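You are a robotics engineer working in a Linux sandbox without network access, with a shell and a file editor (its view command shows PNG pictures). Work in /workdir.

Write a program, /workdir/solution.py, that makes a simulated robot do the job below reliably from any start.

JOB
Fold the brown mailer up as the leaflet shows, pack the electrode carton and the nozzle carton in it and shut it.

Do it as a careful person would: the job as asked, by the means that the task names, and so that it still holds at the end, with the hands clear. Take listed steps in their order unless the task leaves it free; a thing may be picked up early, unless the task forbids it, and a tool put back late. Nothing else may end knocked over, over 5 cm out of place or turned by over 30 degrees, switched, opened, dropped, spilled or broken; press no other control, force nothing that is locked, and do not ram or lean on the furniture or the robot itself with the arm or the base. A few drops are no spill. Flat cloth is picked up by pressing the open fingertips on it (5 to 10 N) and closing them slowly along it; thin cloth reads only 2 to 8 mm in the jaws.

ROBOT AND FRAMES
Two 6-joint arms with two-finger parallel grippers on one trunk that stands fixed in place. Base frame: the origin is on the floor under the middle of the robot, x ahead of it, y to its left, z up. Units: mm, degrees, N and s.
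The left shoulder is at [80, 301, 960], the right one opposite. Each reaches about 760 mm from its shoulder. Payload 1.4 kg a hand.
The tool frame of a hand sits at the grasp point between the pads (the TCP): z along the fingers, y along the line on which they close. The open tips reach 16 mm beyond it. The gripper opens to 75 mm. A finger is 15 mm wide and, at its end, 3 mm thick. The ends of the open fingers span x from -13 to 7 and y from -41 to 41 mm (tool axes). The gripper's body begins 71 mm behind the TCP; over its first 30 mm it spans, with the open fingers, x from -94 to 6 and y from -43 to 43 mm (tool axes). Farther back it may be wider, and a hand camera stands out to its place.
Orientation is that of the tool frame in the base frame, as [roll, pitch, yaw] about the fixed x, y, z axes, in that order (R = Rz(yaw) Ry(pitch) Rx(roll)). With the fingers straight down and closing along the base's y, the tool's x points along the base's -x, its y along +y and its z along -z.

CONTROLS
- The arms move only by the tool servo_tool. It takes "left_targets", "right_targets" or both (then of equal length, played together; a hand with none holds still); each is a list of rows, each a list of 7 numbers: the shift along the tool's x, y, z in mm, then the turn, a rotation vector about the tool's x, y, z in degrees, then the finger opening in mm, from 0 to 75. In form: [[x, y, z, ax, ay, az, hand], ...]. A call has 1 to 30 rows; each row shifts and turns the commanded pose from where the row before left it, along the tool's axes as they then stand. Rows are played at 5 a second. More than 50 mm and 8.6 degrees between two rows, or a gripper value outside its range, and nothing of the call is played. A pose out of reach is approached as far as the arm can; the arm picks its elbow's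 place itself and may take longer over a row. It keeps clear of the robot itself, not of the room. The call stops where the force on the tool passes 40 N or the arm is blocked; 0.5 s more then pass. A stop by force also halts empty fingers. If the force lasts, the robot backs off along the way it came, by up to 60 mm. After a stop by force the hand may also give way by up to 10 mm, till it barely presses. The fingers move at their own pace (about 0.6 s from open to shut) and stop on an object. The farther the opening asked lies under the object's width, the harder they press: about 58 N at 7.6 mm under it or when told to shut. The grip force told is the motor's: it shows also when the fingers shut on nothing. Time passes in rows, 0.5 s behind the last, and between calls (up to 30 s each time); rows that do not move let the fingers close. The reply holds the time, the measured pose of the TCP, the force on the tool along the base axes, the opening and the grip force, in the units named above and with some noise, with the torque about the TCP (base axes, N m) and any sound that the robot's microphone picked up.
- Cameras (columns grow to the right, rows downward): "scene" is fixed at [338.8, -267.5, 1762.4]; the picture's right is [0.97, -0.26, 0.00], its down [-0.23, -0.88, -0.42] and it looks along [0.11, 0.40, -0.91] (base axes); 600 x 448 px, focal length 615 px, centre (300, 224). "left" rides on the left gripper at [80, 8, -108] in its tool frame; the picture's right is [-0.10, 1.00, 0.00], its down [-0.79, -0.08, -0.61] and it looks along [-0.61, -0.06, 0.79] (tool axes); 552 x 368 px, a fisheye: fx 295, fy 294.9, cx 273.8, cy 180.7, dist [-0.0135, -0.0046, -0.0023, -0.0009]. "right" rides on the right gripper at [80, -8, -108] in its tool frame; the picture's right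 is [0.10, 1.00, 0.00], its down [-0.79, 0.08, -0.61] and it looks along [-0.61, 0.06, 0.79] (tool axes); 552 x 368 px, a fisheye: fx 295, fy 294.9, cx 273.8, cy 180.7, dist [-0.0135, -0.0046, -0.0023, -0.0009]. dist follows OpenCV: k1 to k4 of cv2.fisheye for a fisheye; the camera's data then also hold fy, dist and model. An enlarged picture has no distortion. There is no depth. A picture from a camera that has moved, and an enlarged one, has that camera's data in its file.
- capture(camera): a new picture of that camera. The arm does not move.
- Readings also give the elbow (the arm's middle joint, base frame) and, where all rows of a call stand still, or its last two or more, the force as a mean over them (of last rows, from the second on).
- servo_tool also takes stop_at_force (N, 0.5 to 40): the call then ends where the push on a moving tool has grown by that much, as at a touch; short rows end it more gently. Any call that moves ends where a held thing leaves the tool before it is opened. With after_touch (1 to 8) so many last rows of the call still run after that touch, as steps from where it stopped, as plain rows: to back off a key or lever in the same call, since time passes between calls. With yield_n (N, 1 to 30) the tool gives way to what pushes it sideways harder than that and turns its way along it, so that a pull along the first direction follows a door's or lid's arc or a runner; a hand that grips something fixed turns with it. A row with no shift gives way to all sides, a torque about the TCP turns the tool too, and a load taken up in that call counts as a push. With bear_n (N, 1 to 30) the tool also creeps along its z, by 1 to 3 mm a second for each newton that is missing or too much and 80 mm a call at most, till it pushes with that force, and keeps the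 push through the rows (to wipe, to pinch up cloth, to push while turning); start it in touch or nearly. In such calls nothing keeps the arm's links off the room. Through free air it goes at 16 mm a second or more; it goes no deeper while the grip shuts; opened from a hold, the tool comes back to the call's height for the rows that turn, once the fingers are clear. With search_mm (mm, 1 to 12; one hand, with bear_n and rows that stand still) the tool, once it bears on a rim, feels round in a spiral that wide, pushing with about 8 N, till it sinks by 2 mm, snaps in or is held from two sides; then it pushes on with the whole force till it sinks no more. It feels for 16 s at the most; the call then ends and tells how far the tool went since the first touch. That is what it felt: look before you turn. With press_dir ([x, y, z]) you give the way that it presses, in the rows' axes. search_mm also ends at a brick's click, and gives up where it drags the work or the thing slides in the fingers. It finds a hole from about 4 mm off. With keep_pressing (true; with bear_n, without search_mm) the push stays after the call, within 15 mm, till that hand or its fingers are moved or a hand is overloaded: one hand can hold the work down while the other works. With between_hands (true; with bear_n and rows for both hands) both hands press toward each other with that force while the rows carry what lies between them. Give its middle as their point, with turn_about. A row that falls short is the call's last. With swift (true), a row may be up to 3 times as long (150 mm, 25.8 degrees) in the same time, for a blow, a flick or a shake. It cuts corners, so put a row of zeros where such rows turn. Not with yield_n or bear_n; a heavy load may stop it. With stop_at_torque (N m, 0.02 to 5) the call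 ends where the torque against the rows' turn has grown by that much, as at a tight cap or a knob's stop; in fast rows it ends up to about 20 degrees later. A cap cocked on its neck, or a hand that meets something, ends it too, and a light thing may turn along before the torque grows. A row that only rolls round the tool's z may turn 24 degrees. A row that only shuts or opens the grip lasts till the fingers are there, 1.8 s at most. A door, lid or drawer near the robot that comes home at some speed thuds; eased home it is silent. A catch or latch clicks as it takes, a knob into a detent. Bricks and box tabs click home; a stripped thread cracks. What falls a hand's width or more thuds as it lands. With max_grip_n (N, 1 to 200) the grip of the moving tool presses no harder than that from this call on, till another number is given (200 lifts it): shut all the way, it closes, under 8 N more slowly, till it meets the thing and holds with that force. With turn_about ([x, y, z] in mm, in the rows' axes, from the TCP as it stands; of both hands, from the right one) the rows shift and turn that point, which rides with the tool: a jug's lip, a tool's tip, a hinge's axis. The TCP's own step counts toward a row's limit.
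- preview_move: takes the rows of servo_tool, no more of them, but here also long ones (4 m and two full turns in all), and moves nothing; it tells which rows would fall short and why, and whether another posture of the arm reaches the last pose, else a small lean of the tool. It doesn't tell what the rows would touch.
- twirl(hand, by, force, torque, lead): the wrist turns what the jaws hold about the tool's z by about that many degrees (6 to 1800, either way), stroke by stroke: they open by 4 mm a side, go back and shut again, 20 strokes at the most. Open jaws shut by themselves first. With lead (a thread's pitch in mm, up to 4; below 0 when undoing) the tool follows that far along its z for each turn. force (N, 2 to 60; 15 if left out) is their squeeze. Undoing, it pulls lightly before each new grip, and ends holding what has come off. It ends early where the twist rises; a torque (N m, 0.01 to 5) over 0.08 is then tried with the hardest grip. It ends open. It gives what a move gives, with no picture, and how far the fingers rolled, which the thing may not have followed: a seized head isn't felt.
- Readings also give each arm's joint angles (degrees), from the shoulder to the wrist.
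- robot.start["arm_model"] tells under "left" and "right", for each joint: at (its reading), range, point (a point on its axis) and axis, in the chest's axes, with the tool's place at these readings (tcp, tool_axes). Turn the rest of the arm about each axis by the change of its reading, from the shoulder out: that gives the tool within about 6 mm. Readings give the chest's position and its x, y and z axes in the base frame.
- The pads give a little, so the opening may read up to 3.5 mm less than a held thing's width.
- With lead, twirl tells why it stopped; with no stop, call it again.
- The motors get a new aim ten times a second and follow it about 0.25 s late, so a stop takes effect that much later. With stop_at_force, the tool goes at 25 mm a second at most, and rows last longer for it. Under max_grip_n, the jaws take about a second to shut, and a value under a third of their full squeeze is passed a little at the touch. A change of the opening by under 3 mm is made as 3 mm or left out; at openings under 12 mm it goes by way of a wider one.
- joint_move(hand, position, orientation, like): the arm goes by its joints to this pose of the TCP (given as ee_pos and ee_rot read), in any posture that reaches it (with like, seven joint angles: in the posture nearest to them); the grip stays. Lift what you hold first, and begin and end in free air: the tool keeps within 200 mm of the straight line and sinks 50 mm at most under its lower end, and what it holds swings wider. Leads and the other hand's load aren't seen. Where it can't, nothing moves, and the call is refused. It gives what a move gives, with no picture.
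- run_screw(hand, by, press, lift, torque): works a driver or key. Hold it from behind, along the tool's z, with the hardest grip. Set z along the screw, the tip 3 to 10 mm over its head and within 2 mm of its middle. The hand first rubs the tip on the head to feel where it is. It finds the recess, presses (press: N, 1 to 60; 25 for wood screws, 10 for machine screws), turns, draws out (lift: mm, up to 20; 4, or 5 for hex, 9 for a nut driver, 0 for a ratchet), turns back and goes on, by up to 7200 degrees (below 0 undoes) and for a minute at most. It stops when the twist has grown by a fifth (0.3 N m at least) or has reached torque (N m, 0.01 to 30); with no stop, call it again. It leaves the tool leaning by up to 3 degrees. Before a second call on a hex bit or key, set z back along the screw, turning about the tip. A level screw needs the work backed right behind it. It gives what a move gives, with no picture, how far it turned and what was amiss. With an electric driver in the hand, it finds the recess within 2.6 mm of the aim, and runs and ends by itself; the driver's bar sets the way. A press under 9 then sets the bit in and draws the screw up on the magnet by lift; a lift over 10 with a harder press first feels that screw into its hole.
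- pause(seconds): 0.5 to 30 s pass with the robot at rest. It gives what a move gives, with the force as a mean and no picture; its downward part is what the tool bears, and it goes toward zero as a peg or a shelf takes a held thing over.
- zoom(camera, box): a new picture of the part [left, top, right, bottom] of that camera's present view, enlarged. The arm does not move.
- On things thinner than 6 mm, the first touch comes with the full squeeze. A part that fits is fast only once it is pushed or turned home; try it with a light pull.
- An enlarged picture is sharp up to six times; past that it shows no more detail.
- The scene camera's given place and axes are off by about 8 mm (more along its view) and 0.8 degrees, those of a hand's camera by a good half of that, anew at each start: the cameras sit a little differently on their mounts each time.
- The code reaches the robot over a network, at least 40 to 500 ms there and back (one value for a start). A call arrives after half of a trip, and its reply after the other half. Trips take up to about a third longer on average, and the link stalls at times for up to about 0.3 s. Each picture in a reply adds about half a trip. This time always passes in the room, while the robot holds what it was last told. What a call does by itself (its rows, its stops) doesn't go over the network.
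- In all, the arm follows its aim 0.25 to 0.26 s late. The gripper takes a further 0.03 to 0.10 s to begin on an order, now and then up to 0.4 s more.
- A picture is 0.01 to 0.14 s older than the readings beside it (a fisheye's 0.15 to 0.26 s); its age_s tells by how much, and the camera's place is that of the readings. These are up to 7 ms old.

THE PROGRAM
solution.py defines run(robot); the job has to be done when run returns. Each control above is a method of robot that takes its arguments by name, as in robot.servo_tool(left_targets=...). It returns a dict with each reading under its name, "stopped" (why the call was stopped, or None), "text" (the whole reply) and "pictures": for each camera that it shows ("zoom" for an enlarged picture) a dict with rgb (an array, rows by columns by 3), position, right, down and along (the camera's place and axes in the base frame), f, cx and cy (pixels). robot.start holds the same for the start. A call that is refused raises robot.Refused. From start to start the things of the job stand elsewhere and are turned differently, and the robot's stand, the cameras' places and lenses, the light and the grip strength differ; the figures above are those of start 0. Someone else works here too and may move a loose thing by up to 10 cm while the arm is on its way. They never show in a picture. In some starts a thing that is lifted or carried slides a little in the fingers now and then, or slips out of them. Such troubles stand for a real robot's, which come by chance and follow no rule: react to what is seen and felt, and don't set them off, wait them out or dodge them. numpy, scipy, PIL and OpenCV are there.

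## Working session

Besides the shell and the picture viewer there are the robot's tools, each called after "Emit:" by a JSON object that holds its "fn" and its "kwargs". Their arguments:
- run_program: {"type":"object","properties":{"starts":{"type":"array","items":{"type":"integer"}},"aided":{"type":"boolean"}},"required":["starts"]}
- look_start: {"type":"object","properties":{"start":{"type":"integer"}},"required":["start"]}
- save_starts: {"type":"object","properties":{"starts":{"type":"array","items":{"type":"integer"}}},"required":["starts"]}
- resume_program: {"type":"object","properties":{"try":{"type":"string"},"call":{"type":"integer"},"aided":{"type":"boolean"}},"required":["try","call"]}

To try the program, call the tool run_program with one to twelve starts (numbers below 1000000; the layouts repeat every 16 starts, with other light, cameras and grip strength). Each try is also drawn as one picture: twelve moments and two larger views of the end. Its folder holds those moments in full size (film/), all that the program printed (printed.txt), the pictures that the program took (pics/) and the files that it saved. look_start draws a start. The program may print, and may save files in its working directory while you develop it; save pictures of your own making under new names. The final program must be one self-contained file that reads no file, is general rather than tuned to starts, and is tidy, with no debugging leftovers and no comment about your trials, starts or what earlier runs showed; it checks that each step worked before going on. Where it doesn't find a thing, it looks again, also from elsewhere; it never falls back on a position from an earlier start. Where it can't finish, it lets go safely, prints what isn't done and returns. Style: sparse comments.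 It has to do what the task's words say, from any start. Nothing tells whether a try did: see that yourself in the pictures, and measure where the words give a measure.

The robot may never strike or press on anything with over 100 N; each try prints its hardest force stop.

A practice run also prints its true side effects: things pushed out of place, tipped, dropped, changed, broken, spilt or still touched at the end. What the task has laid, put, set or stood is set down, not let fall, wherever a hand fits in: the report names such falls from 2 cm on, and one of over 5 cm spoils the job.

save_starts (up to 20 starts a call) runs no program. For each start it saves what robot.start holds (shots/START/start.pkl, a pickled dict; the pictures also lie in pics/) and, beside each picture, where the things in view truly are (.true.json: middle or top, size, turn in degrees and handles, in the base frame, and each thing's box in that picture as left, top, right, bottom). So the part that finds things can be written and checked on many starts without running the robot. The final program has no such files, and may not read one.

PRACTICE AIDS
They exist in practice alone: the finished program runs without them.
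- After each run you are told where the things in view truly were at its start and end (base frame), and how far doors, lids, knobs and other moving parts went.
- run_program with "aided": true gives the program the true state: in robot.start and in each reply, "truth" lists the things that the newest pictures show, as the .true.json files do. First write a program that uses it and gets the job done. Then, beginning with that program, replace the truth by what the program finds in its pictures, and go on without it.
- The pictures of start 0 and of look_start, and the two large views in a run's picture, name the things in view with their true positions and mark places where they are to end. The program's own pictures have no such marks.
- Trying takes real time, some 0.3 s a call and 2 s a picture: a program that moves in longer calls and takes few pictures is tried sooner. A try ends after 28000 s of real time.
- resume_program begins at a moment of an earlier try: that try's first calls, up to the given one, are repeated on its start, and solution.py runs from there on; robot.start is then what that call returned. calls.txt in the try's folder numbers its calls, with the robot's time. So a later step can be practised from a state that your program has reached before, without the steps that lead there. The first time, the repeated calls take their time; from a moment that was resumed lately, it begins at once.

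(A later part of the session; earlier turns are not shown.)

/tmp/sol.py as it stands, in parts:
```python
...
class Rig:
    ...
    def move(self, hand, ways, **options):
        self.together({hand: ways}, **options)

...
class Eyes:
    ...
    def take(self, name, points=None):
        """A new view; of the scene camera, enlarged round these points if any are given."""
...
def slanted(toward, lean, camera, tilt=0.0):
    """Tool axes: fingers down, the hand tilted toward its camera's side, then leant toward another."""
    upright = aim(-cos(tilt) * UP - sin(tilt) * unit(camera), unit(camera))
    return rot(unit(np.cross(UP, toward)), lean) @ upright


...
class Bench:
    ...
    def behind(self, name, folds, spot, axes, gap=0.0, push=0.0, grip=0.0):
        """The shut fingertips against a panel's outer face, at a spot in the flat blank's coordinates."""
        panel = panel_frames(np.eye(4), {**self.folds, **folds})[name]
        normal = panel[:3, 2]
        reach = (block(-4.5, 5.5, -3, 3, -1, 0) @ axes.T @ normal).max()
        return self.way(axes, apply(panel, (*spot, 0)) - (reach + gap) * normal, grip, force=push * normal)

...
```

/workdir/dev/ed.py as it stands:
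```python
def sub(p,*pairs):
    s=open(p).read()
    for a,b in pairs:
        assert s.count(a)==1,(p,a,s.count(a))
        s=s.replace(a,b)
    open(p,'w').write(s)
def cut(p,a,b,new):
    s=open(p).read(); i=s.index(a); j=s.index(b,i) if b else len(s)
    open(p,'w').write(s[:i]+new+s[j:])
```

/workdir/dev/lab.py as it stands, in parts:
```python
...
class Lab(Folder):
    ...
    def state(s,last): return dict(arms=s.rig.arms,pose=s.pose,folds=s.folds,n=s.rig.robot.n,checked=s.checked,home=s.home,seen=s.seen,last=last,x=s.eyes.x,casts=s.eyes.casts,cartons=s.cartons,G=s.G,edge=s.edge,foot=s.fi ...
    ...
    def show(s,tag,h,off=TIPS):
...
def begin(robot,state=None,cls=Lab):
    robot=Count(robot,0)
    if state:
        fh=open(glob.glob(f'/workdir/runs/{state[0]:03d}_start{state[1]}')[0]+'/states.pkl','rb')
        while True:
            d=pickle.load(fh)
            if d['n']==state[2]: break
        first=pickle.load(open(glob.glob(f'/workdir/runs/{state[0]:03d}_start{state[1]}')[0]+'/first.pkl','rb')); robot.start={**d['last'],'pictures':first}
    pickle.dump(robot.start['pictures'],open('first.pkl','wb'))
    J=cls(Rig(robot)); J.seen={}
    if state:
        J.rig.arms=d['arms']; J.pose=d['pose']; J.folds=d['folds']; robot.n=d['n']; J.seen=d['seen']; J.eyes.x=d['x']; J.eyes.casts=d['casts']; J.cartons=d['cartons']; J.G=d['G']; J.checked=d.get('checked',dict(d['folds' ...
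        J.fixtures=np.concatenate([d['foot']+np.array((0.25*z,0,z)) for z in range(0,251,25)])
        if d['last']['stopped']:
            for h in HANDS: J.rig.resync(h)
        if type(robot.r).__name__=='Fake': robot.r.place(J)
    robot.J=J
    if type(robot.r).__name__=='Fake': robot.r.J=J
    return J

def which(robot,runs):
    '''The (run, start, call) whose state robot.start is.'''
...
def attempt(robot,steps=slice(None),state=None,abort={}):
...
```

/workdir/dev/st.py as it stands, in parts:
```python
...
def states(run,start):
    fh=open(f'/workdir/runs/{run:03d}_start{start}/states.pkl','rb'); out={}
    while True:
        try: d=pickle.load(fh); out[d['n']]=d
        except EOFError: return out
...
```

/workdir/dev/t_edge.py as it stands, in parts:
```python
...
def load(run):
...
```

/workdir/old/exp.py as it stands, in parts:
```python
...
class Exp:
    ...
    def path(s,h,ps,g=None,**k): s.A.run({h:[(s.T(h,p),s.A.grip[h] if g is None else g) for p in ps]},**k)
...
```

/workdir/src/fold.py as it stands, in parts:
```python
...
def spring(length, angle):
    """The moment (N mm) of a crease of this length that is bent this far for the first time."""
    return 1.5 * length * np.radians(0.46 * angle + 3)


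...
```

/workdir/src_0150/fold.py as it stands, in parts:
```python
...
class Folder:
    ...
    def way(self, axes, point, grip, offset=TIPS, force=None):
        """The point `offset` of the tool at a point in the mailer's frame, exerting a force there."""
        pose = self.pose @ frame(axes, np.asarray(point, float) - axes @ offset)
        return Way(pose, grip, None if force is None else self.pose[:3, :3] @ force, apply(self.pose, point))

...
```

```bash
cd /workdir; cat dev/lg.sh; for s in 87 94 85 90; do echo "--- $s"; grep -n -B6 -A3 INTERRUPTED runs/086_start$s/log.txt | cut -c1-200 | head -70; done
```

```text
#!/bin/bash
# lg.sh RUN START FROM TO : the log between two call numbers
awk -v a=$3 -v b=$4 '{ if ($1 ~ /^[0-9]+$/) n=$1; if (n>=a && n<=b) print }' /workdir/runs/$1_start$2/log.txt | sed -E 's/  +/ /g; s/\[ /[/g; s/INTERRUPTED stopped in //; s/\(the readings are.*//; s/; the commanded.*//' | uniq | cut -c1-170
--- 87
116-233 down l [-217  -27    1] [ 0  0 18] g59.8/0 -1,0/1/0 
117-234 edge l [-207  -26    3] [-10   2   5] g60.7/4 -1,0/0/0 
118-235 up l [-178  -27   65] [-2  0  0] g60.1/0 -1,0/1/0 Linner=14.2 Ltop=31.3 Louter=14.4
119-236 off l [-218  -30   34] [ 0  1 -1] g59.9/0  Linner=0.8 Ltop=12.2 Louter=-0.0
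120-238 LOOK raise_edge 2 sup 0.83/345 err -0.1,0.1/-0.6 Linner=1(+5) Ltop=12(-6) Louter=-0 t 487
121-edge at 13.8
122:INTERRUPTED stopped in row 5 (left hand): the force on the tool passed its limit at 40 N (the readings are from after the stop); the commanded pose is now the measured one []
123:INTERRUPTED stopped in row 5 (left hand): the force on the tool passed its limit at 40 N (the readings are from after the stop); the commanded pose is now the measured one []
124-Looking again: a hand has met something in its way.
125-253 LOOK regain 3 sup 0.82/947 err 0.1,0.6/-0.5 t 521
126-257 hold r [ 46 -11   1] [ 3 -3 28] g0.0/44 0,-1/0/0 
127-258 hold r [ 44 -11   3] [ 4 -4 24] g0.0/44  
128-edge at 18.3
129:INTERRUPTED stopped in row 5 (left hand): the force on the tool passed its limit at 40 N (the readings are from after the stop); the commanded pose is now the measured one []
130:INTERRUPTED stopped in row 5 (left hand): the force on the tool passed its limit at 40 N (the readings are from after the stop); the commanded pose is now the measured one []
131-Looking again: a hand has met something in its way.
132-273 LOOK regain 3 sup 0.84/953 err -0.2,-0.0/-0.3 t 570
133-277 hold r [ 46 -10   0] [ 3 -4 28] g0.0/44 0,0/0/0 
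134-278 hold r [ 44 -10   3] [ 3 -4 25] g0.0/44  
135-279 hold r [44 -9  3] [ 5 -5 19] g0.0/44  
136-edge at 18.0
137:INTERRUPTED stopped in row 5 (left hand): the force on the tool passed its limit at 40 N (the readings are from after the stop); the commanded pose is now the measured one []
138:INTERRUPTED stopped in row 5 (left hand): the force on the tool passed its limit at 40 N (the readings are from after the stop); the commanded pose is now the measured one []
139-Looking again: a hand has met something in its way.
140-294 LOOK regain 3 sup 0.83/959 err -0.1,0.3/-0.6 t 622
141-298 hold r [ 49 -10  -1] [ 3 -3 28] g0.0/43 0,0/1/0 
142-299 hold r [47 -9  3] [ 4 -5 25] g0.0/43  
143-edge at 16.9
144-302 in l [-196  -12    3] [-2  2 -2] g0.0/44  Linner=1.8 Ltop=14.1 Louter=1.6
145-304 rolled l [-69  -9  33] [-1  1  3] g41.0/1 0,0/0/0 Linner=41.9 Ltop=90.4 Lfe=89.9 Louter=90.3 Lbe=89.8 front=83.7 back=88.6
146-305 deep l [-76  -7  13] [-1 -1  1] g28.4/0  Linner=66.8 Ltop=92.4
147:INTERRUPTED stopped in row 4 (left hand): the held thing left the tool; the commanded pose is now the measured one []
148:INTERRUPTED stopped in row 4 (left hand): the held thing left the tool; the commanded pose is now the measured one []
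149-308 touch l [-85  -7  14] [0 2 1] g9.1/8 0,0/1/0 Linner=111.3 Ltop=68.7
150-309 pinch l [-85  -6  14] [-2 -1  0] g8.8/21  
151-310 press l [-88  -8   9] [ 0 -2 23] g8.9/22  Linner=99.1 Ltop=81.4 front=87.0 heard=click
--- 94
68-144 off l [19 64 48] [ 1 -1  0] g0.0/33  back=92.1 lid=-1.6 Rbe=-33.8 Lbe=-33.8
69-149 LOOK back_wall 2 sup 0.81/400 err 0.1,-0.4/-0.2 back=92 Rbe=-34 t 284
70-== 6 the front wall 149
71-152 hold l [13 17  3] [-2  5 23] g0.0/33  back=84.9
72-153 hold l [14 16  4] [-3  5 17] g0.0/33  
73-edge at 15.8
74:INTERRUPTED stopped in row 5 (right hand): the force on the tool passed its limit at 40 N (the readings are from after the stop); the commanded pose is now the measured one []
75:INTERRUPTED stopped in row 5 (right hand): the force on the tool passed its limit at 40 N (the readings are from after the stop); the commanded pose is now the measured one []
76-Looking again: a hand has met something in its way.
77-167 LOOK regain 3 sup 0.86/677 err 0.4,-0.7/-0.1 front=16(+5) Lbe=-34 t 330
78-173 hold l [18 13  4] [ 0  1 18] g0.0/45 0,1/0/0 
--
119-246 off l [-216  -24   37] [ 1  0 -2] g60.1/0  Linner=0.9 Ltop=15.3 Louter=-0.0
120-248 LOOK raise_edge 2 sup 0.80/329 err 0.2,1.6/-0.1 Linner=1(+6) Ltop=15(-7) Louter=-0 t 527
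121-edge at 17.4
122-251 in l [-193   -4    3] [-1  1 -1] g0.0/39 0,-1/0/0 Ltop=16.7 Louter=1.4
123-253 rolled l [-69  -3  35] [-3 -2  4] g39.8/0  Linner=44.8 Ltop=87.4 Louter=90.4 Lfe=90.2 front=83.0
124-254 deep l [-75   0  15] [-2 -1  0] g28.1/1  Linner=69.8 Ltop=89.7 back=86.7
125:INTERRUPTED stopped in row 4 (left hand): the held thing left the tool; the commanded pose is now the measured one []
126:INTERRUPTED stopped in row 4 (left hand): the held thing left the tool; the commanded pose is now the measured one []
127-257 touch l [-86  -8  12] [-2 -2  1] g8.6/36 -1,-1/0/0 Linner=109.5 Ltop=70.6 Lbe=89.6
128-258 pinch l [-86  -8  12] [-2 -2  1] g8.6/36  
129-259 press l [-88 -10   8] [-1 -4 24] g8.6/36  
--
133-263 touch l [-86  -9  30] [0 1 0] g8.6/39  Linner=111.0
134-264 pinch l [-86  -9  30] [0 0 0] g8.6/39  
135-265 press l [-89 -12  25] [ 0 -2 24] g8.6/39  
136-266 press l [-89 -13  22] [-2 -3 27] g8.6/40  
137-267 press l [-90 -14  20] [-1 -4 29] g8.6/40  
138-268 press l [-90 -15  20] [-3 -6 34] g8.6/40 -1,0/0/0 
139:INTERRUPTED stopped in row 3 (left hand): the force on the tool passed its limit at 43 N (the readings are from after the stop); the commanded pose is now the measured one []
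140:INTERRUPTED stopped in row 3 (left hand): the force on the tool passed its limit at 43 N (the readings are from after the stop); the commanded pose is now the measured one []
141-Looking again: a hand has met something in its way.
142-281 LOOK regain 3 sup 0.85/1049 err 0.5,-0.0/-0.0 Linner=66 t 600
143-285 hold r [ 46 -13  -2] [ 3 -4 30] g0.0/45 0,0/0/0 Lfe=85.1 Linner=65.8
--
178-330 off r [221 -29  37] [-1  0  1] g60.1/0  Rinner=0.6 Rtop=10.9 Router=-0.0
179-332 LOOK raise_edge 2 sup 0.86/372 err 0.2,0.2/0.0 Rinner=1(+3) Rtop=11(-9) Router=-0(+3) t 715
180-edge at 12.7
181-335 in r [197  -9   3] [ 2  2 -2] g0.0/39  Rinner=2.0 Rtop=13.0 Router=2.0
182-337 rolled r [70 -7 32] [ 3 -3  4] g39.4/0  Rinner=33.6 Rtop=99.4 Router=90.4 Rfe=90.0 Rbe=90.0
183-338 deep r [76 -5 13] [1 1 1] g26.9/7  Rinner=60.5
184:INTERRUPTED stopped in row 4 (right hand): the held thing left the tool; the commanded pose is now the measured one []
185:INTERRUPTED stopped in row 4 (right hand): the held thing left the tool; the commanded pose is now the measured one []
186-341 touch r [84 -4 15] [1 1 0] g9.0/9  Rinner=110.4 Rtop=69.7
187-342 pinch r [85 -4 15] [0 1 0] g9.0/21  
188-343 press r [87 -6 10] [ 1 -3 26] g9.0/22  Rinner=102.0 Rtop=78.4
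--- 85
74-156 off l [20 63 48] [-2  0  2] g0.0/35  back=93.0 lid=-1.6
75-161 LOOK back_wall 2 sup 0.92/435 err 0.4,-0.6/-0.1 back=93 Rbe=-36 t 328
76-== 6 the front wall 161
77-164 hold l [15 17  3] [-1  2 22] g0.0/35 0,1/0/0 back=84.1
78-edge at 18.2
79-166 in r [ 16 -96   5] [ 1 -2 -1] g0.0/39  
80:INTERRUPTED stopped in row 20 (left hand): the force on the tool passed its limit at 40 N (the readings are from after the stop); the commanded pose is now the measured one []
81:INTERRUPTED stopped in row 20 (left hand): the force on the tool passed its limit at 40 N (the readings are from after the stop); the commanded pose is now the measured one []
82-Looking again: a hand has met something in its way.
83-179 LOOK regain 3 sup 0.86/773 err -0.5,-0.8/-0.0 front=80 Rfe=-8(+8) Lfe=-8(+8) t 382
84-185 hold l [12 12  5] [ 0 -1  8] g0.0/39  front=79.8 Rfe=-7.9 Lfe=-7.9
--- 90
88-184 off l [15 65 46] [-2  0  2] g0.0/39  back=91.1 lid=-1.6 Rbe=-30.5 Lbe=-30.5
89-189 LOOK back_wall 2 sup 0.85/432 err 0.9,-0.0/-0.4 back=91 Rbe=-30 t 377
90-== 6 the front wall 189
91-192 hold l [10 17  1] [-2  4 19] g0.0/38  back=84.2
92-edge at 15.5
93-194 in r [ 18 -97   3] [ 0 -2 -1] g0.0/34  front=17.0
94:INTERRUPTED stopped in row 20 (left hand): the force on the tool passed its limit at 40 N (the readings are from after the stop); the commanded pose is now the measured one []
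95:INTERRUPTED stopped in row 20 (left hand): the force on the tool passed its limit at 40 N (the readings are from after the stop); the commanded pose is now the measured one []
96-Looking again: a hand has met something in its way.
97-207 LOOK regain 3 sup 0.82/767 err 0.7,-0.0/-0.2 front=78 Lbe=-30 t 431
98-213 hold l [ 7 26  0] [-2  2 23] g0.0/38  back=79.4 front=77.9 Rfe=-5.6 Lfe=-5.6
--
227-403 touch l [-87  -9  30] [3 2 0] g9.2/6  Linner=115.5 Ltop=64.3
228-404 pinch l [-87 -10  30] [2 3 0] g8.5/32 -1,-1/0/0 
229-405 press l [-90 -14  25] [ 0 -3 24] g8.5/31  
230-406 press l [-91 -14  22] [ 2 -3 27] g8.5/32  
231-407 press l [-92 -15  21] [ 0 -4 28] g8.5/32  
232-408 press l [-92 -15  20] [ 1 -4 32] g8.5/31  
233:INTERRUPTED stopped in row 5 (left hand): the force on the tool passed its limit at 40 N (the readings are from after the stop); the commanded pose is now the measured one []
234:INTERRUPTED stopped in row 5 (left hand): the force on the tool passed its limit at 40 N (the readings are from after the stop); the commanded pose is now the measured one []
235-Looking again: a hand has met something in its way.
236-421 LOOK regain 3 sup 0.82/937 err -0.1,1.3/-0.0 back=82 Linner=69(-4) t 943
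237-carry [-25.  -56.1  38.7] 50.0
--
287-504 again l [-85  -9  29] [-1  1 -2] g11.7/0  Ltop=58.8
288-505 touch l [-86  -9  30] [-1  0  0] g8.3/35 -1,1/0/0 Linner=118.8 Ltop=60.9
289-506 pinch l [-86  -9  30] [-2 -1  0] g8.3/34  
290-507 press l [-89 -13  25] [ 0 -1 23] g8.3/35  
291-508 press l [-89 -14  22] [-2 -2 26] g8.3/35  
292-509 press l [-90 -15  20] [-1 -4 30] g8.3/35  
293:INTERRUPTED stopped in row 3 (left hand): the force on the tool passed its limit at 41 N (the readings are from after the stop); the commanded pose is now the measured one []
294:INTERRUPTED stopped in row 3 (left hand): the force on the tool passed its limit at 41 N (the readings are from after the stop); the commanded pose is now the measured one []
295-Looking again: a hand has met something in its way.
296-522 LOOK regain 3 sup 0.89/1117 err -0.5,0.8/-0.2 back=80 Linner=71 t 1181
297-Traceback (most recent call last):
```

```bash
cd /workdir; cat dev/st.py; sed -n '238,243p;300,303p' runs/086_start87/calls.txt | cut -c1-700; echo; sed -n '153,157p' runs/086_start94/calls.txt | cut -c1-700; ls runs/086_start87 runs/086_start87/film | head -50
```

```text
import sys; sys.path.insert(0,'/workdir/dev')
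from lab import *
def states(run,start):
    fh=open(f'/workdir/runs/{run:03d}_start{start}/states.pkl','rb'); out={}
    while True:
        try: d=pickle.load(fh); out[d['n']]=d
        except EOFError: return out
if __name__=='__main__':
    S=states(int(sys.argv[1]),int(sys.argv[2])); h=sys.argv[3]
    for n in map(int,sys.argv[4:]):
        r=S[n]['last']; q=ik(h,read_pose(r,h))[0]; c=S[n]['arms'][h].command
        print(n,r[h+'_ee_pos'],'cmd',c[:3,3],'F',r[h+'_ft_force'],r[h+'_wrist_torque'],'q',q,'shelf %.0f'%arm_gap(h,q,0,SHELF),(r['stopped'] or '')[:30])
238 487.6 s capture
239 489.2 s servo_tool
240 492.4 s servo_tool
241 493.9 s servo_tool
242 495.2 s servo_tool
243 497.6 s servo_tool
300 641.0 s servo_tool
301 644.1 s servo_tool
302 645.7 s servo_tool
303 652.4 s servo_tool

153 298.5 s servo_tool
154 300.4 s servo_tool
155 301.9 s servo_tool
156 303.1 s servo_tool
157 305.5 s servo_tool
runs/086_start87:
calls.txt
eyes.pkl
film
film.png
first.pkl
log.txt
looks.pkl
pics
printed.txt
solution.py
states.pkl

runs/086_start87/film:
00_0s.png
01_29s.png
02_73s.png
03_109s.png
04_173s.png
05_238s.png
06_379s.png
07_529s.png
08_655s.png
09_770s.png
10_963s.png
11_1088s.png
```

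```bash
cd /workdir; python3 dev/st.py 86 87 left 236 237 238 239 240 241 242 | cut -c1-220; python3 dev/st.py 86 87 right 236 238 239 240 | cut -c1-220;  echo; python3 dev/st.py 86 87 left 299 300 301 302 | cut -c1-220; echo; python3 dev/st.py 86 94 right 151 153 154 155 156 | cut -c1-220; python3 dev/st.py 86 94 left 153 154 155 156 | cut -c1-220; python3 - <<'E'
import sys; sys.path.insert(0,'/workdir/dev')
from st import *
S=states(86,87)
for n in (239,240,241): print(n,S[n]['last']['text'][:900],'\n')
E
```

```text
236 [365.2, 189.9, 790.3] cmd [366.2 143.7 827. ] F [0.7, -0.5, -0.6] [-0.04, -0.01, -0.02] q [ 16.9  20.7 126.8  15.9  89.3  19.6] shelf 50 
237 [365.2, 189.9, 790.3] cmd [366.8 191.2 792.5] F [0.7, -0.5, -0.6] [-0.04, -0.01, -0.02] q [ 16.9  20.7 126.8  15.9  89.3  19.6] shelf 50 
238 [365.2, 189.9, 790.3] cmd [366.8 191.2 792.5] F [0.7, -0.5, -0.6] [-0.04, -0.01, -0.02] q [ 16.9  20.7 126.8  15.9  89.3  19.6] shelf 50 
239 [365.8, 190.4, 790.1] cmd [366.8 191.2 792.5] F [-1.4, 0.8, 1.1] [0.01, 0.02, 0.06] q [ 16.8  20.9 126.7  16.   89.3  19.3] shelf 50 
240 [385.3, 236.9, 758.4] cmd [366.8 191.2 792.5] F [0.5, 0.6, 0.9] [0.03, -0.02, -0.02] q [-11.3  49.7 105.7  33.5  37.8 -11.8] shelf 50 
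241 [386.3, 221.9, 752.0] cmd [387.3 238.4 761.5] F [2.1, 0.4, -0.5] [-0.05, 0.04, 0.04] q [ -9.4  50.7 107.   28.9  36.4  -7.8] shelf 50 stopped in row 5 (left hand): 
242 [390.9, 224.0, 749.8] cmd [382.2 220.9 752.4] F [-0.9, -0.5, -0.9] [-0.07, 0.02, 0.01] q [ -9.5  50.7 106.9  27.5  36.8  -7.7] shelf 50 
236 [381.1, -46.3, 758.6] cmd [371.  -54.4 746.8] F [-3.6, -4.1, 21.7] [-0.11, 0.07, 0.0] q [ 35.5  34.4 116.6   4.   75.  -33.2] shelf 50 
238 [381.1, -46.3, 758.6] cmd [371.  -54.4 746.8] F [-3.6, -4.1, 21.7] [-0.11, 0.07, 0.0] q [ 35.5  34.4 116.6   4.   75.  -33.2] shelf 50 
239 [381.2, -46.3, 758.6] cmd [371.  -54.4 746.8] F [-3.2, -3.6, 22.3] [-0.08, 0.07, -0.01] q [ 35.5  34.4 116.6   4.   75.  -33.2] shelf 50 
240 [381.3, -46.2, 758.6] cmd [371.  -54.4 746.8] F [-3.5, -2.6, 21.8] [-0.1, 0.03, -0.06] q [ 35.6  34.4 116.6   3.9  75.1 -33.2] shelf 50 

299 [213.6, 509.1, 955.5] cmd [212.9 509.5 950.3] F [-0.6, 1.0, 0.2] [-0.01, 0.05, 0.04] q [-48.4   7.5 102.6  71.3  92.6 -21.6] shelf 50 
300 [213.5, 509.7, 955.7] cmd [212.9 509.5 950.3] F [0.0, 0.1, 0.3] [0.0, 0.0, 0.03] q [-48.4   7.9 102.2  71.7  92.9 -21.5] shelf 50 
301 [383.2, 237.8, 762.4] cmd [212.9 509.5 950.3] F [-2.8, -0.4, 1.2] [0.02, 0.0, -0.01] q [-11.5  49.5 105.2  35.5  38.2 -11.5] shelf 50 
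302 [384.8, 208.4, 749.6] cmd [388.1 239.2 761.5] F [2.0, 2.1, -2.2] [-0.04, 0.0, -0.02] q [ -6.9  50.1 108.3  25.9  37.6  -3.9] shelf 50 

151 [339.9, -225.5, 810.3] cmd [ 341.3 -227.1  809.5] F [1.2, -0.2, -1.1] [0.06, -0.04, -0.01] q [  4.4  24.4 118.1  36.8  73.7   8.7] shelf 50 
153 [339.9, -225.5, 810.3] cmd [ 341.3 -227.1  809.5] F [0.7, 0.1, -0.9] [0.01, 0.0, 0.02] q [  4.4  24.4 118.1  36.8  73.7   8.7] shelf 50 
154 [338.2, -186.4, 765.2] cmd [ 341.3 -227.1  809.5] F [0.3, 1.0, 1.4] [-0.01, 0.02, -0.01] q [ -4.4  41.6 123.6  15.9  35.9  -0. ] shelf 50 
155 [339.5, -173.6, 750.5] cmd [ 339.3 -185.8  764.3] F [0.0, -0.6, 1.1] [0.01, -0.02, -0.02] q [ -2.1  44.3 124.3   9.1  35.8   4.2] shelf 50 stopped in row 5 (right hand):
156 [339.6, -173.7, 750.5] cmd [ 339.1 -173.9  749.4] F [-1.0, -0.3, 0.9] [-0.01, -0.02, -0.01] q [ -2.2  44.2 124.4   9.   35.8   4.2] shelf 50 
153 [342.2, -43.6, 762.6] cmd [338.8 -46.8 750.8] F [-1.9, 3.9, 18.1] [0.1, 0.03, 0.02] q [ 51.3  46.3  90.   31.3 102.2  44.3] shelf 37 
154 [342.2, -43.6, 762.6] cmd [341.4 -49.5 754.9] F [-3.1, 5.0, 18.7] [0.12, 0.07, 0.02] q [ 51.3  46.3  90.   31.3 102.2  44.3] shelf 37 
155 [343.1, -43.2, 764.7] cmd [341.4 -49.5 754.9] F [1.0, 0.0, 4.7] [0.05, 0.05, 0.02] q [ 51.2  46.   90.   31.5 102.4  44.2] shelf 37 stopped in row 5 (right hand):
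156 [345.6, -43.9, 766.6] cmd [338.  -40.  759.7] F [0.1, 0.0, -0.1] [0.05, 0.02, 0.0] q [ 51.1  45.8  89.9  31.3 102.5  44.1] shelf 39 
239 t: 489.2
left_ee_pos: [365.8, 190.4, 790.1]
left_ee_rot: [-173.8, 15.3, -176.8]
left_ft_force: [-1.4, 0.8, 1.1]
left_mean force: [-1.35, 0.05, -0.01]
left_wrist_torque: [0.01, 0.02, 0.06]
left_grip_width: 0.0
left_grasp_force: 40.7
left_joint angles: [16.8, 20.9, 0.0, 126.7, 16.0, 89.3, 19.3]
left_elbow: [169.0, 266.9, 1207.1]
right_ee_pos: [381.2, -46.3, 758.6]
right_ee_rot: [-177.7, 28.8, -107.3]
right_ft_force: [-3.2, -3.6, 22.3]
right_mean force: [-2.96, -3.22, 22.13]
right_wrist_torque: [-0.08, 0.07, -0.01]
right_grip_width: 0.0
right_grasp_force: 44.1
right_joint angles: [35.6, 34.4, 0.0, 116.6, 4.0, 75.1, -33.2]
right_elbow: [198.0, -202.1, 1178.0]
left joints allow a turn about the tool's z of: [140.0, -100.0]
chest position: [-0.2, 0.2, 959.9]
chest axes: [[1.0, 0.0, 0.0003], [0.0, 1.0, 0.0], [-0.0003, 0.0, 1.0]] 

240 t: 492.4
left_ee_pos: [385.3, 236.9, 758.4]
left_ee_rot: [-127.3, 0.4, -175.9]
left_ft_force: [0.5, 0.6, 0.9]
left_wrist_torque: [0.03, -0.02, -0.02]
left_grip_width: 0.0
left_grasp_force: 40.7
left_joint angles: [-11.3, 49.8, 0.0, 105.7, 33.6, 37.8, -11.9]
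left_elbow: [277.0, 343.9, 1130.0]
right_ee_pos: [381.3, -46.2, 758.6]
right_ee_rot: [-177.6, 28.8, -107.3]
right_ft_force: [-3.5, -2.6, 21.8]
right_wrist_torque: [-0.1, 0.03, -0.06]
right_grip_width: 0.0
right_grasp_force: 44.3
right_joint angles: [35.6, 34.4, 0.0, 116.6, 3.9, 75.1, -33.2]
right_elbow: [198.0, -202.1, 1178.0]
left joints allow a turn about the tool's z of: [110.0, -130.0]
chest position: [-0.2, 0.2, 959.9]
chest axes: [[1.0, 0.0, 0.0004], [0.0, 1.0, 0.0], [-0.0004, 0.0, 1.0]] 

241 t: 493.9
left_ee_pos: [386.3, 221.9, 752.0]
left_ee_rot: [-126.1, -0.3, -175.2]
left_ft_force: [2.1, 0.4, -0.5]
left_wrist_torque: [-0.05, 0.04, 0.04]
left_grip_width: 0.0
left_grasp_force: 0.1
left_joint angles: [-9.4, 50.7, 0.0, 107.0, 28.9, 36.3, -7.8]
left_elbow: [281.0, 337.1, 1127.0]
right_ee_pos: [382.4, -45.0, 761.1]
right_ee_rot: [-177.5, 29.2, -107.4]
right_ft_force: [-1.5, -1.9, 7.4]
right_wrist_torque: [0.0, -0.03, -0.01]
right_grip_width: 0.0
right_grasp_force: 44.6
right_joint angles: [35.5, 34.1, 0.0, 116.6, 3.9, 74.9, -33.0]
right_elbow: [197.0, -202.0, 1179.0]
left joints allow a turn about the tool's z of: [110.0, -130.0]
chest position: [-0.0, 0.2, 959.9]
chest axes: [[1.0, 0.0, 0.0002], [0.0, 1.0, 0.0], [-0.0002, 0.0, 1.0]]
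stops so far: 1, the hardest at 40 N
stopped in row 5 (left hand): the force on the tool passed its limit at 40 N (the readings are from after the 
```

```bash
cd /workdir; python3 dev/st.py 86 85 left 164 165 166 167 168 | cut -c1-220;  python3 dev/st.py 86 85 right 166 167 168 | cut -c1-220; python3 dev/st.py 86 90 left 192 194 195 | cut -c1-220;  python3 dev/st.py 86 90 right 194 195 | cut -c1-220; for s in 81 82 86 88 91 93 95 87 89; do grep -A7 '== 6 the front' runs/086_start$s/log.txt | grep -E 'hold|top' | tail -3 | cut -c1-150; done; grep -h -E ' (touch|pinch) [lr] ' runs/086_*/log.txt | grep -E 'g[89]\.' | awk '{print $2, $0}' | sed -E 's/.*(touch|pinch).*g([0-9.]+\/[0-9]+).*/\1 \2/' | paste - - | tr '\n' ';'
```

```text
164 [333.2, -44.5, 760.7] cmd [331.5 -87.7 787.6] F [-0.9, 1.7, 21.6] [0.28, 0.1, 0.0] q [ 51.3  44.3  94.6  27.3 100.1  46.8] shelf 31 
165 [333.2, -44.5, 760.7] cmd [328.3 -48.5 750.4] F [-1.2, 1.5, 22.0] [0.25, 0.12, 0.03] q [ 51.3  44.3  94.6  27.3 100.1  46.8] shelf 31 
166 [333.2, -44.5, 760.7] cmd [328.3 -48.5 750.4] F [-0.3, 2.2, 23.0] [0.24, 0.1, 0.01] q [ 51.3  44.3  94.6  27.3 100.1  46.8] shelf 31 
167 [334.7, -39.7, 761.1] cmd [328.3 -48.5 750.4] F [-2.0, 2.5, 13.5] [0.16, 0.06, 0.02] q [ 50.9  44.5  93.8  28.9 100.4  46.1] shelf 33 stopped in row 20 (left hand):
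168 [333.6, -41.0, 768.8] cmd [334.3 -40.3 751.8] F [0.9, -1.9, -1.0] [0.02, -0.02, -0.03] q [ 51.2  43.2  94.2  29.3 100.8  46.1] shelf 31 
166 [332.0, -155.6, 754.1] cmd [ 331.1 -186.   764.7] F [1.2, -2.3, -0.8] [0.04, 0.0, 0.03] q [  1.3  42.  128.4   2.2  36.3   9.9] shelf 50 
167 [341.2, -72.4, 778.5] cmd [ 334.  -155.5  753.4] F [1.8, -2.8, 1.7] [0.04, 0.02, -0.02] q [ 13.8  42.4 130.  -21.5  32.4  34.8] shelf 50 stopped in row 20 (left hand):
168 [340.8, -71.9, 778.6] cmd [337.1 -71.6 777.1] F [1.2, -0.9, 2.9] [0.04, 0.02, 0.0] q [ 13.9  42.4 130.1 -21.8  32.4  35. ] shelf 50 
192 [399.0, -37.6, 760.0] cmd [405.2 -79.8 789.6] F [-1.4, 4.0, 18.6] [0.15, 0.05, 0.0] q [44.4 53.3 77.2 37.  99.  43.7] shelf 50 
194 [399.3, -37.5, 760.0] cmd [398.3 -41.1 748.3] F [-1.6, 3.0, 18.4] [0.18, 0.01, 0.0] q [44.4 53.3 77.2 37.  99.  43.8] shelf 50 
195 [400.6, -34.4, 762.5] cmd [398.3 -41.1 748.3] F [-2.2, 3.3, 2.1] [0.05, -0.03, -0.04] q [ 44.4  53.3  76.5  38.3 100.2  43.5] shelf 50 stopped in row 20 (left hand):
194 [405.6, -153.7, 747.1] cmd [ 404.  -184.2  759.1] F [0.3, -2.1, -1.0] [0.08, -0.01, 0.03] q [  2.   51.9 104.6  18.9  37.    3.6] shelf 50 
195 [411.0, -68.6, 774.5] cmd [ 406.  -153.2  748. ] F [1.7, -2.7, 1.7] [0.07, -0.01, 0.0] q [ 12.3  50.4 107.5  -1.2  31.7  25.3] shelf 50 stopped in row 20 (left hand):
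153 hold l [14 16  3] [-2  2 16] g0.0/40  
156 top r [ 16 -11  24] [  0 -15  14] g0.0/39 1,4/0/0 front=147.5 Rfe=-28.2 Lfe=-28.2
156 top l [14 18  3] [-1  4 16] g0.0/39  
191 hold l [12 16  4] [-1  2 17] g0.0/45  
194 top r [17 -9 23] [  0 -16  14] g0.0/44 1,3/1/0 front=148.1 Rfe=-30.1 Lfe=-30.1
194 top l [13 18  4] [ 0  2 18] g0.0/45  
182 hold l [12 17  3] [-2  3 20] g0.0/39 1,0/0/0 back=83.9
185 top r [ 16 -10  24] [  0 -16  14] g0.0/39 1,2/0/0 front=148.1 Rfe=-30.1 Lfe=-30.1
185 top l [12 19  3] [-2  4 21] g0.0/39  
149 hold l [14 19  3] [-3  4 18] g0.0/42 0,0/0/0 
152 top r [ 16 -10  23] [  0 -14  14] g0.0/44 0,4/0/0 front=147.4 Rfe=-28.0 Lfe=-28.0
152 top l [14 21  3] [-1  4 17] g0.0/42  
154 hold l [14 18  2] [-2  3 19] g0.0/45  
157 top r [ 17 -12  22] [  0 -17  15] g0.0/45 1,3/0/0 front=147.7 Rfe=-29.0 Lfe=-29.0
157 top l [14 22  2] [-2  4 20] g0.0/45  
152 hold l [13 18  2] [-1  4 22] g0.0/45  back=83.8
155 top r [ 16 -12  23] [  0 -17  15] g0.0/45 0,2/0/0 front=148.3 Rfe=-31.1 Lfe=-31.1
155 top l [13 19  2] [-1  3 23] g0.0/46  
166 hold l [13 16  2] [-2  3 21] g0.0/44  
169 top r [ 16 -12  24] [ -1 -16  15] g0.0/44 0,2/1/0 front=148.0 Rfe=-29.6 Lfe=-29.6
169 top l [13 18  2] [-2  3 21] g0.0/44  
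128 hold l [12 17  3] [ 1  2 22] g0.0/40 0,1/0/0 back=84.7
131 top r [ 17 -11  24] [  1 -15  14] g0.0/40 0,3/0/0 front=147.6 Rfe=-28.5 Lfe=-28.5
131 top l [12 19  3] [-1  2 20] g0.0/40  
touch 9.0/8	pinch 8.6/19;touch 8.6/25	pinch 8.6/25;touch 9.4/7	pinch 9.0/19;touch 8.8/26	pinch 8.8/26;pinch 8.4/35	touch 9.2/10;pinch 9.2/22	pinch 8.7/25;pinch 8.7/32	touch 9.3/9;pinch 9.0/31	touch 9.0/9;pinch 8.7/32	touch 9.0/8;pinch 9.0/19	pinch 9.0/19;touch 9.1/8	pinch 8.8/21;pinch 8.8/21	touch 9.0/9;pinch 8.7/21	pinch 8.7/35;touch 9.3/11	pinch 9.0/21;pinch 8.6/31	touch 9.3/9;pinch 9.0/19	pinch 8.6/34;touch 9.3/9	pinch 8.9/32;touch 8.7/27	pinch 8.7/27;touch 9.2/6	pinch 8.5/32;touch 8.8/11	pinch 8.7/19;touch 8.8/7	pinch 8.7/19;touch 8.3/34	pinch 8.3/34;touch 8.8/17	pinch 8.5/34;touch 8.3/35	pinch 8.3/34;touch 9.2/5	pinch 8.8/20;pinch 8.9/21	touch 9.0/9;pinch 8.6/21	touch 9.0/9;pinch 8.6/38	touch 9.4/9;pinch 9.0/22	touch 8.6/36;pinch 8.6/36	touch 8.6/39;pinch 8.6/39	touch 8.6/34;pinch 8.6/34	touch 9.0/8;pinch 9.0/21	touch 9.0/9;pinch 9.0/21	;
```

```bash
cd /workdir; grep -n -A22 '== 16' runs/086_start89/log.txt | cut -c1-160 | sed -E 's/\(the readings.*//'; echo; grep -n -A14 -m1 'nudged' runs/086_start85/log.txt | cut -c1-160;  grep -n -A12 '== 17' runs/086_start85/log.txt | cut -c1-160; echo; tail -32 runs/086_start95/log.txt | head -24 | cut -c1-160; grep -n -A22 '== 1 ' runs/086_start95/log.txt | cut -c1-160
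```

```text
155:== 16 packing the electrode carton 273
156-276 SPOT electrode left True -3.6,4.1/1
157-277 at l [-388   -3    3] [0 0 2] g64.0/0 1,0/0/0 
158-278 SPOT electrode left True -5.6,2.1/1
159-279 grip l [-388   -3    3] [0 0 1] g37.7/26  
160-280 LOOK put_in 1 sup 0.89/336 err -1.7,-0.5/0.1 t 636
161-281 over l [ 2  2 85] [-3 -2 -1] g37.7/25 0,0/0/0 
162-283 in l [ 0  2 33] [1 1 0] g37.7/25  
163-284 put l [ 0  1 12] [-1 -1  2] g37.7/25  
164-285 open l [ 2  4 14] [-1 -1  0] g42.7/0 0,-1/1/0 
165-286 up l [-4  0 41] [ 2  1 -1] g0.0/38  lid=-2.8
166-287 nudged l [ 2 32 17] [ 2  3 -1] g35.9/0 0,6/0/0 
167-292 LOOK contents 2 sup 0.91/572 err -0.6,-1.0/0.2 t 670
168-INSIDE electrode [ 13. -18.  11.] (2, 0) [-1.  2.] 0.88
169-295 astride r [ 86 -16  42] [0 0 0] g9.0/25 1,1/0/0 
170-INTERRUPTED stopped in row 6 (right hand): the force on the tool passed its limit at 40 N 
171-INTERRUPTED stopped in row 6 (right hand): the force on the tool passed its limit at 40 N 
172-Looking again: a hand has met something in its way.
173-305 LOOK regain 3 sup 0.95/984 err -0.4,0.7/0.4 Rtop=93(-11) Rinner=87(+10) t 707
174-309 LOOK contents 2 sup 0.86/504 err -0.1,-1.1/0.4 Rtop=93(-11) Rinner=87(+11) t 717
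175-INSIDE electrode [ 11. -18.  11.] (3, 0) [ 0. -1.] 0.88
176-313 LOOK contents 2 sup 0.87/496 err -0.2,-1.2/0.4 Rtop=93(-11) Rinner=87(+11) t 729
177-INSIDE electrode [ 11. -18.  11.] (3, 0) [ 0. -1.] 0.88

190:349 nudged l [ 2 30 23] [ 2  2 -1] g35.4/0 0,3/0/0 lid=-3.0
191-354 LOOK contents 2 sup 0.84/506 err 0.1,-1.9/-0.1 t 812
192-INSIDE electrode [ -2. -11.  11.] (0, 0) [-1. -1.] 0.92
193-357 nudged l [ 1 30 23] [ 2  2 -1] g35.4/0  
194-362 LOOK contents 2 sup 0.88/522 err -0.7,-1.2/-0.1 t 835
195-INSIDE electrode [ -1. -12.  11.] (0, 0) [-1.  0.] 0.92
196-365 nudged l [ 2 30 23] [ 2  2 -1] g36.0/0 1,4/0/0 
197-370 LOOK contents 2 sup 0.88/525 err -1.0,-1.0/-0.1 t 859
198-INSIDE electrode [ -2. -13.  11.] (0, 0) [-1. -1.] 0.92
199-373 nudged l [ 1 30 23] [ 1  2 -1] g36.0/0 1,2/0/0 
200-== 17 packing the nozzle carton 374
201-377 SPOT nozzle right True -3.2,-2.5/-0
202-378 at r [395  -2  17] [0 0 1] g64.2/0  
203-379 SPOT nozzle right True -5.2,-4.5/-0
204-382 SPOT nozzle right True -3.2,-2.5/-0
200:== 17 packing the nozzle carton 374
201-377 SPOT nozzle right True -3.2,-2.5/-0
202-378 at r [395  -2  17] [0 0 1] g64.2/0  
203-379 SPOT nozzle right True -5.2,-4.5/-0
204-382 SPOT nozzle right True -3.2,-2.5/-0
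205-383 at r [395  -2  18] [0 1 1] g64.2/0  
206-384 SPOT nozzle right True -5.2,-2.5/-2
207-387 SPOT nozzle right True -3.2,-2.5/-0
208-388 at r [396  -2  18] [0 0 1] g64.2/0  
209-389 SPOT nozzle right True -5.2,-4.5/-2
210-392 SPOT nozzle right True -3.2,-4.5/-0
211-393 at r [398  -2  17] [-1  1  0] g64.2/0  
212-394 SPOT nozzle right True -5.2,-4.5/-2

174 SPOT electrode scene False 
176 SPOT electrode left True -1.4,-4.8/1
178 SPOT electrode left False 
180 SPOT electrode scene False 
182 SPOT electrode left True -4.2,-4.7/1
184 SPOT electrode left False 
186 SPOT electrode scene False 
188 SPOT electrode left True -4.2,-4.7/1
190 SPOT electrode left False 
192 SPOT electrode scene False 
194 SPOT electrode left True -4.2,-4.7/1
196 SPOT electrode left False 
198 SPOT electrode scene False 
200 SPOT electrode left True -4.2,-4.7/1
Looking again: the electrode carton cannot be gripped.
209 LOOK regain 3 sup 0.90/747 err -0.7,-0.3/0.1 t 485
Traceback (most recent call last):
  File "/workdir/dev/lab.py", line 133, in attempt
    print('==',k,what,J.rig.robot.n); J.achieve(*step)
                                      ~~~~~~~~~^^^^^^^
  File "/workdir/src/fold.py", line 545, in achieve
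    raise trouble
  File "/workdir/src/fold.py", line 534, in achieve
    step(*args)
8:== 1 moving the electrode carton aside 27
9-29 SPOT electrode left True 1.3,1.8/-0
10-30 at l [-283  -75   14] [-3 -3 18] g63.7/0 0,0/0/0 
11-31 SPOT electrode left True -3.0,2.3/-0
12-34 SPOT electrode left False 
13-36 SPOT electrode scene False 
14-38 SPOT electrode left True -4.2,-4.7/1
15-40 SPOT electrode left False 
16-42 SPOT electrode scene False 
17-44 SPOT electrode left True -2.8,-3.3/1
18-46 SPOT electrode left False 
19-48 SPOT electrode scene False 
20-50 SPOT electrode left True -2.8,-3.3/1
21-52 SPOT electrode left False 
22-54 SPOT electrode scene False 
23-56 SPOT electrode left True -4.2,-4.7/1
24-58 SPOT electrode left False 
25-60 SPOT electrode scene False 
26-62 SPOT electrode left True -2.8,-3.3/1
27-Looking again: the electrode carton cannot be gripped.
28-71 LOOK regain 3 sup 0.90/736 err -0.5,0.1/0.1 t 152
29-74 SPOT electrode left False 
30-76 SPOT electrode scene False 
```

```bash
cd /workdir; sed -n '/^def find_carton/,/^def find_edge/p' src/see.py; grep -n 'CARTON_HEIGHT' src/*.py; sed -n '/^def hand_/,/^def arm_points/p' src/shapes.py | head -50; sed -n 1,60p src/shapes.py | grep -n -i -A12 'finger'
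```

```text
def find_carton(view, colour, size, near, reach):
    """The pose of a carton of this colour and size that lies level within reach of a place, and how well it fits (up to 1)."""
    n, top = int(reach / 2) + 48, near + CARTON_HEIGHT * UP
    grid = np.dstack([*np.mgrid[-n:n + 1, -n:n + 1] * 2.0, np.zeros((2 * n + 1,) * 2)])
    solid = view.colours[colour].copy()
    for outline in cv2.findContours((solid > 0.5).astype(np.uint8), cv2.RETR_EXTERNAL, cv2.CHAIN_APPROX_SIMPLE)[0]:
        cv2.fillConvexPoly(solid, cv2.convexHull(outline), 1)
    votes, best = sample(solid - (1 - solid) * view.open, view.project(grid + top)), []
    to_eye, patch = view.pose[:3, 3] - near, grid[n - 48:n + 49, n - 48:n + 49]
    for yaw in range(0, 180, 2):
        beyond = np.min([(abs((patch / (1 - f) - f * to_eye) @ rot(UP, yaw))[..., :2] - np.divide(size, 2)).max(2)
                         for f in np.linspace(0, CARTON_HEIGHT / to_eye[2], 3)], 0)
        inside, ring = ramp(beyond, 3, -5), ramp(beyond, -3, 5) * ramp(beyond, 16, 14)
        scores = cv2.matchTemplate(votes, (inside / inside.sum() - ring / ring.sum()).astype(np.float32) / 2, cv2.TM_CCORR)
        i, j = np.unravel_index(scores.argmax(), scores.shape)
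        best.append((scores[i, j], *(near + grid[i + 48, j + 48])[:2], yaw))
    score, *pose = max(best)
    return planar(*pose, near[2]), score


def find_edge(views, pose):
src/bench.py:46:    return apply(pose, shell(-half[0], half[0], -half[1], half[1], 0, CARTON_HEIGHT, 12))
src/see.py:5:CARTON_HEIGHT = 17.0
src/see.py:279:    n, top = int(reach / 2) + 48, near + CARTON_HEIGHT * UP
src/see.py:288:                         for f in np.linspace(0, CARTON_HEIGHT / to_eye[2], 3)], 0)
def hand_corners(hand, grip):
    finger = np.concatenate(FINGER_RINGS)[::2] + (0, grip / 2, 0)
    return np.concatenate([finger, finger * (1, -1, 1)] + BODY[hand])


def height_over_table(hand, q, grip):
    tool, capsules = links(hand, q)
    return min(apply(tool, hand_corners(hand, grip))[:, 2].min(), *(min(a[2], b[2]) - r for a, b, r in capsules)) - TABLE


BALL = np.array([unit(v) for v in np.mgrid[-1:2, -1:2, -1:2].reshape(3, -1).T if v.any()])


def arm_points(hand, q, grip, room=0.0):
```

```bash
cd /workdir; cat > solution.py <<'E'
import sys; sys.path.insert(0,'/workdir/dev')
from lab import *
def t_in(J):
    rig=J.rig; s=-1; hand='left'; axes = slanted(s * X, 54, -Y, 5)
    for z in (6,6,5,3,3,1):
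        try:
            rig.move(hand,[J.way(axes,(222*s,-8,z),0)],step=9,hold=1); J.show('start%d'%z,hand)
            rig.move(hand,[J.way(axes,(195*s,-8,z+1),0)],step=9); J.show('in',hand)
            rig.move(hand,[J.way(axes,(222*s,-8,6),0),J.way(axes,(227*s,-8,15),0)],step=9,hold=1)
            rig.move(hand,[J.way(axes,(222*s,-8,z),0),J.way(axes,(195*s,-8,z+1),0)],step=9); J.show('in fast',hand)
        except Trouble as e: J.show('STOP',hand)
        rig.move(hand,[J.way(axes,(222*s,-8,6),0),J.way(axes,(227*s,-8,15),0)],step=9,hold=1)
def t_wall(J):
    rig=J.rig; hand,name,out,lead='right','front',-Y,(56, 58, 56, 58, 61)
    def at(angle, gap=0.0, load=1.0):
        axes = slanted(out, np.interp(angle, (25, 40, 90, 140, 170), lead), -X)
        return J.behind(name, {name: angle}, (18, out[1] * 98.5), axes, gap, load * spring(170, angle) / 47)
    rig.move(hand,[at(a) for a in range(34,123,8)],step=9); J.show('w',hand); J.show('w','left')
    for a in range(130,163,4):
        rig.move(hand,[at(a)],step=9); J.show('w%d'%a,hand); J.show('w','left')
    J.eyes.take('right'); J.eyes.take('left')
def t_pinch(J):
    rig=J.rig; s=-1; hand='left'
    def at(x, z, grip, press=0.0):
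        return J.way(slanted(s * X, np.interp(x, (72, 82), (5, 0)), -Y, 24), (x * s, -5, z), grip, force=-press * UP)
    rig.move(hand, [at(80, 13, 24), at(82, 13, 20), at(83, 14, 16), at(84, 14, 12.5)], step=4); J.show('12',hand)
    for rep in range(2):
      for g,m in ((7.5,200),(6.5,200),(5.5,200),(6.5,22),(5,22),(5,18),(0,18),(0,3),(5,7)):
        rig.move(hand,[at(84,14,g)],hold=6,max_grip_n=m); J.show('g%s m%s'%(g,m),hand)
        rig.move(hand,[at(84,14,12.5)],hold=2,max_grip_n=200)
def run(robot):
    st=which(robot,[(86,87,240),(86,85,166),(86,94,254)])
    attempt(robot,{87:t_in,85:t_wall,94:t_pinch}[st[1]],st)
E
python3 - <<'E'
import sys; sys.path.insert(0,'/workdir/dev')
from st import *
S=states(86,87); print(S[240]['arms']['left'].command[:3,3], S[241]['arms']['left'].command[:3,3])
E
sed -n '/^def begin/,/^def which/p' dev/lab.py | grep -n 'arms'
```

```text
[366.8 191.2 792.5] [387.3 238.4 761.5]
12:        J.rig.arms=d['arms']; J.pose=d['pose']; J.folds=d['folds']; robot.n=d['n']; J.seen=d['seen']; J.eyes.x=d['x']; J.eyes.casts=d['casts']; J.cartons=d['cartons']; J.G=d['G']; J.checked=d.get('checked',dict(d['folds'])); J.home=d.get('home'); J.ready=set(d['cartons']); J.edge=d['edge']
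```

```bash
cd /workdir; python3 - <<'E'
import sys; sys.path.insert(0,'dev')
from ed import *
sub('dev/lab.py',("            if d['n']==state[2]: break\n        first=","            if d['n']==state[2]: break\n        with contextlib.suppress(EOFError): d['arms']=pickle.load(fh)['arms']\n        first="))
E
```

```text
(no output)
```

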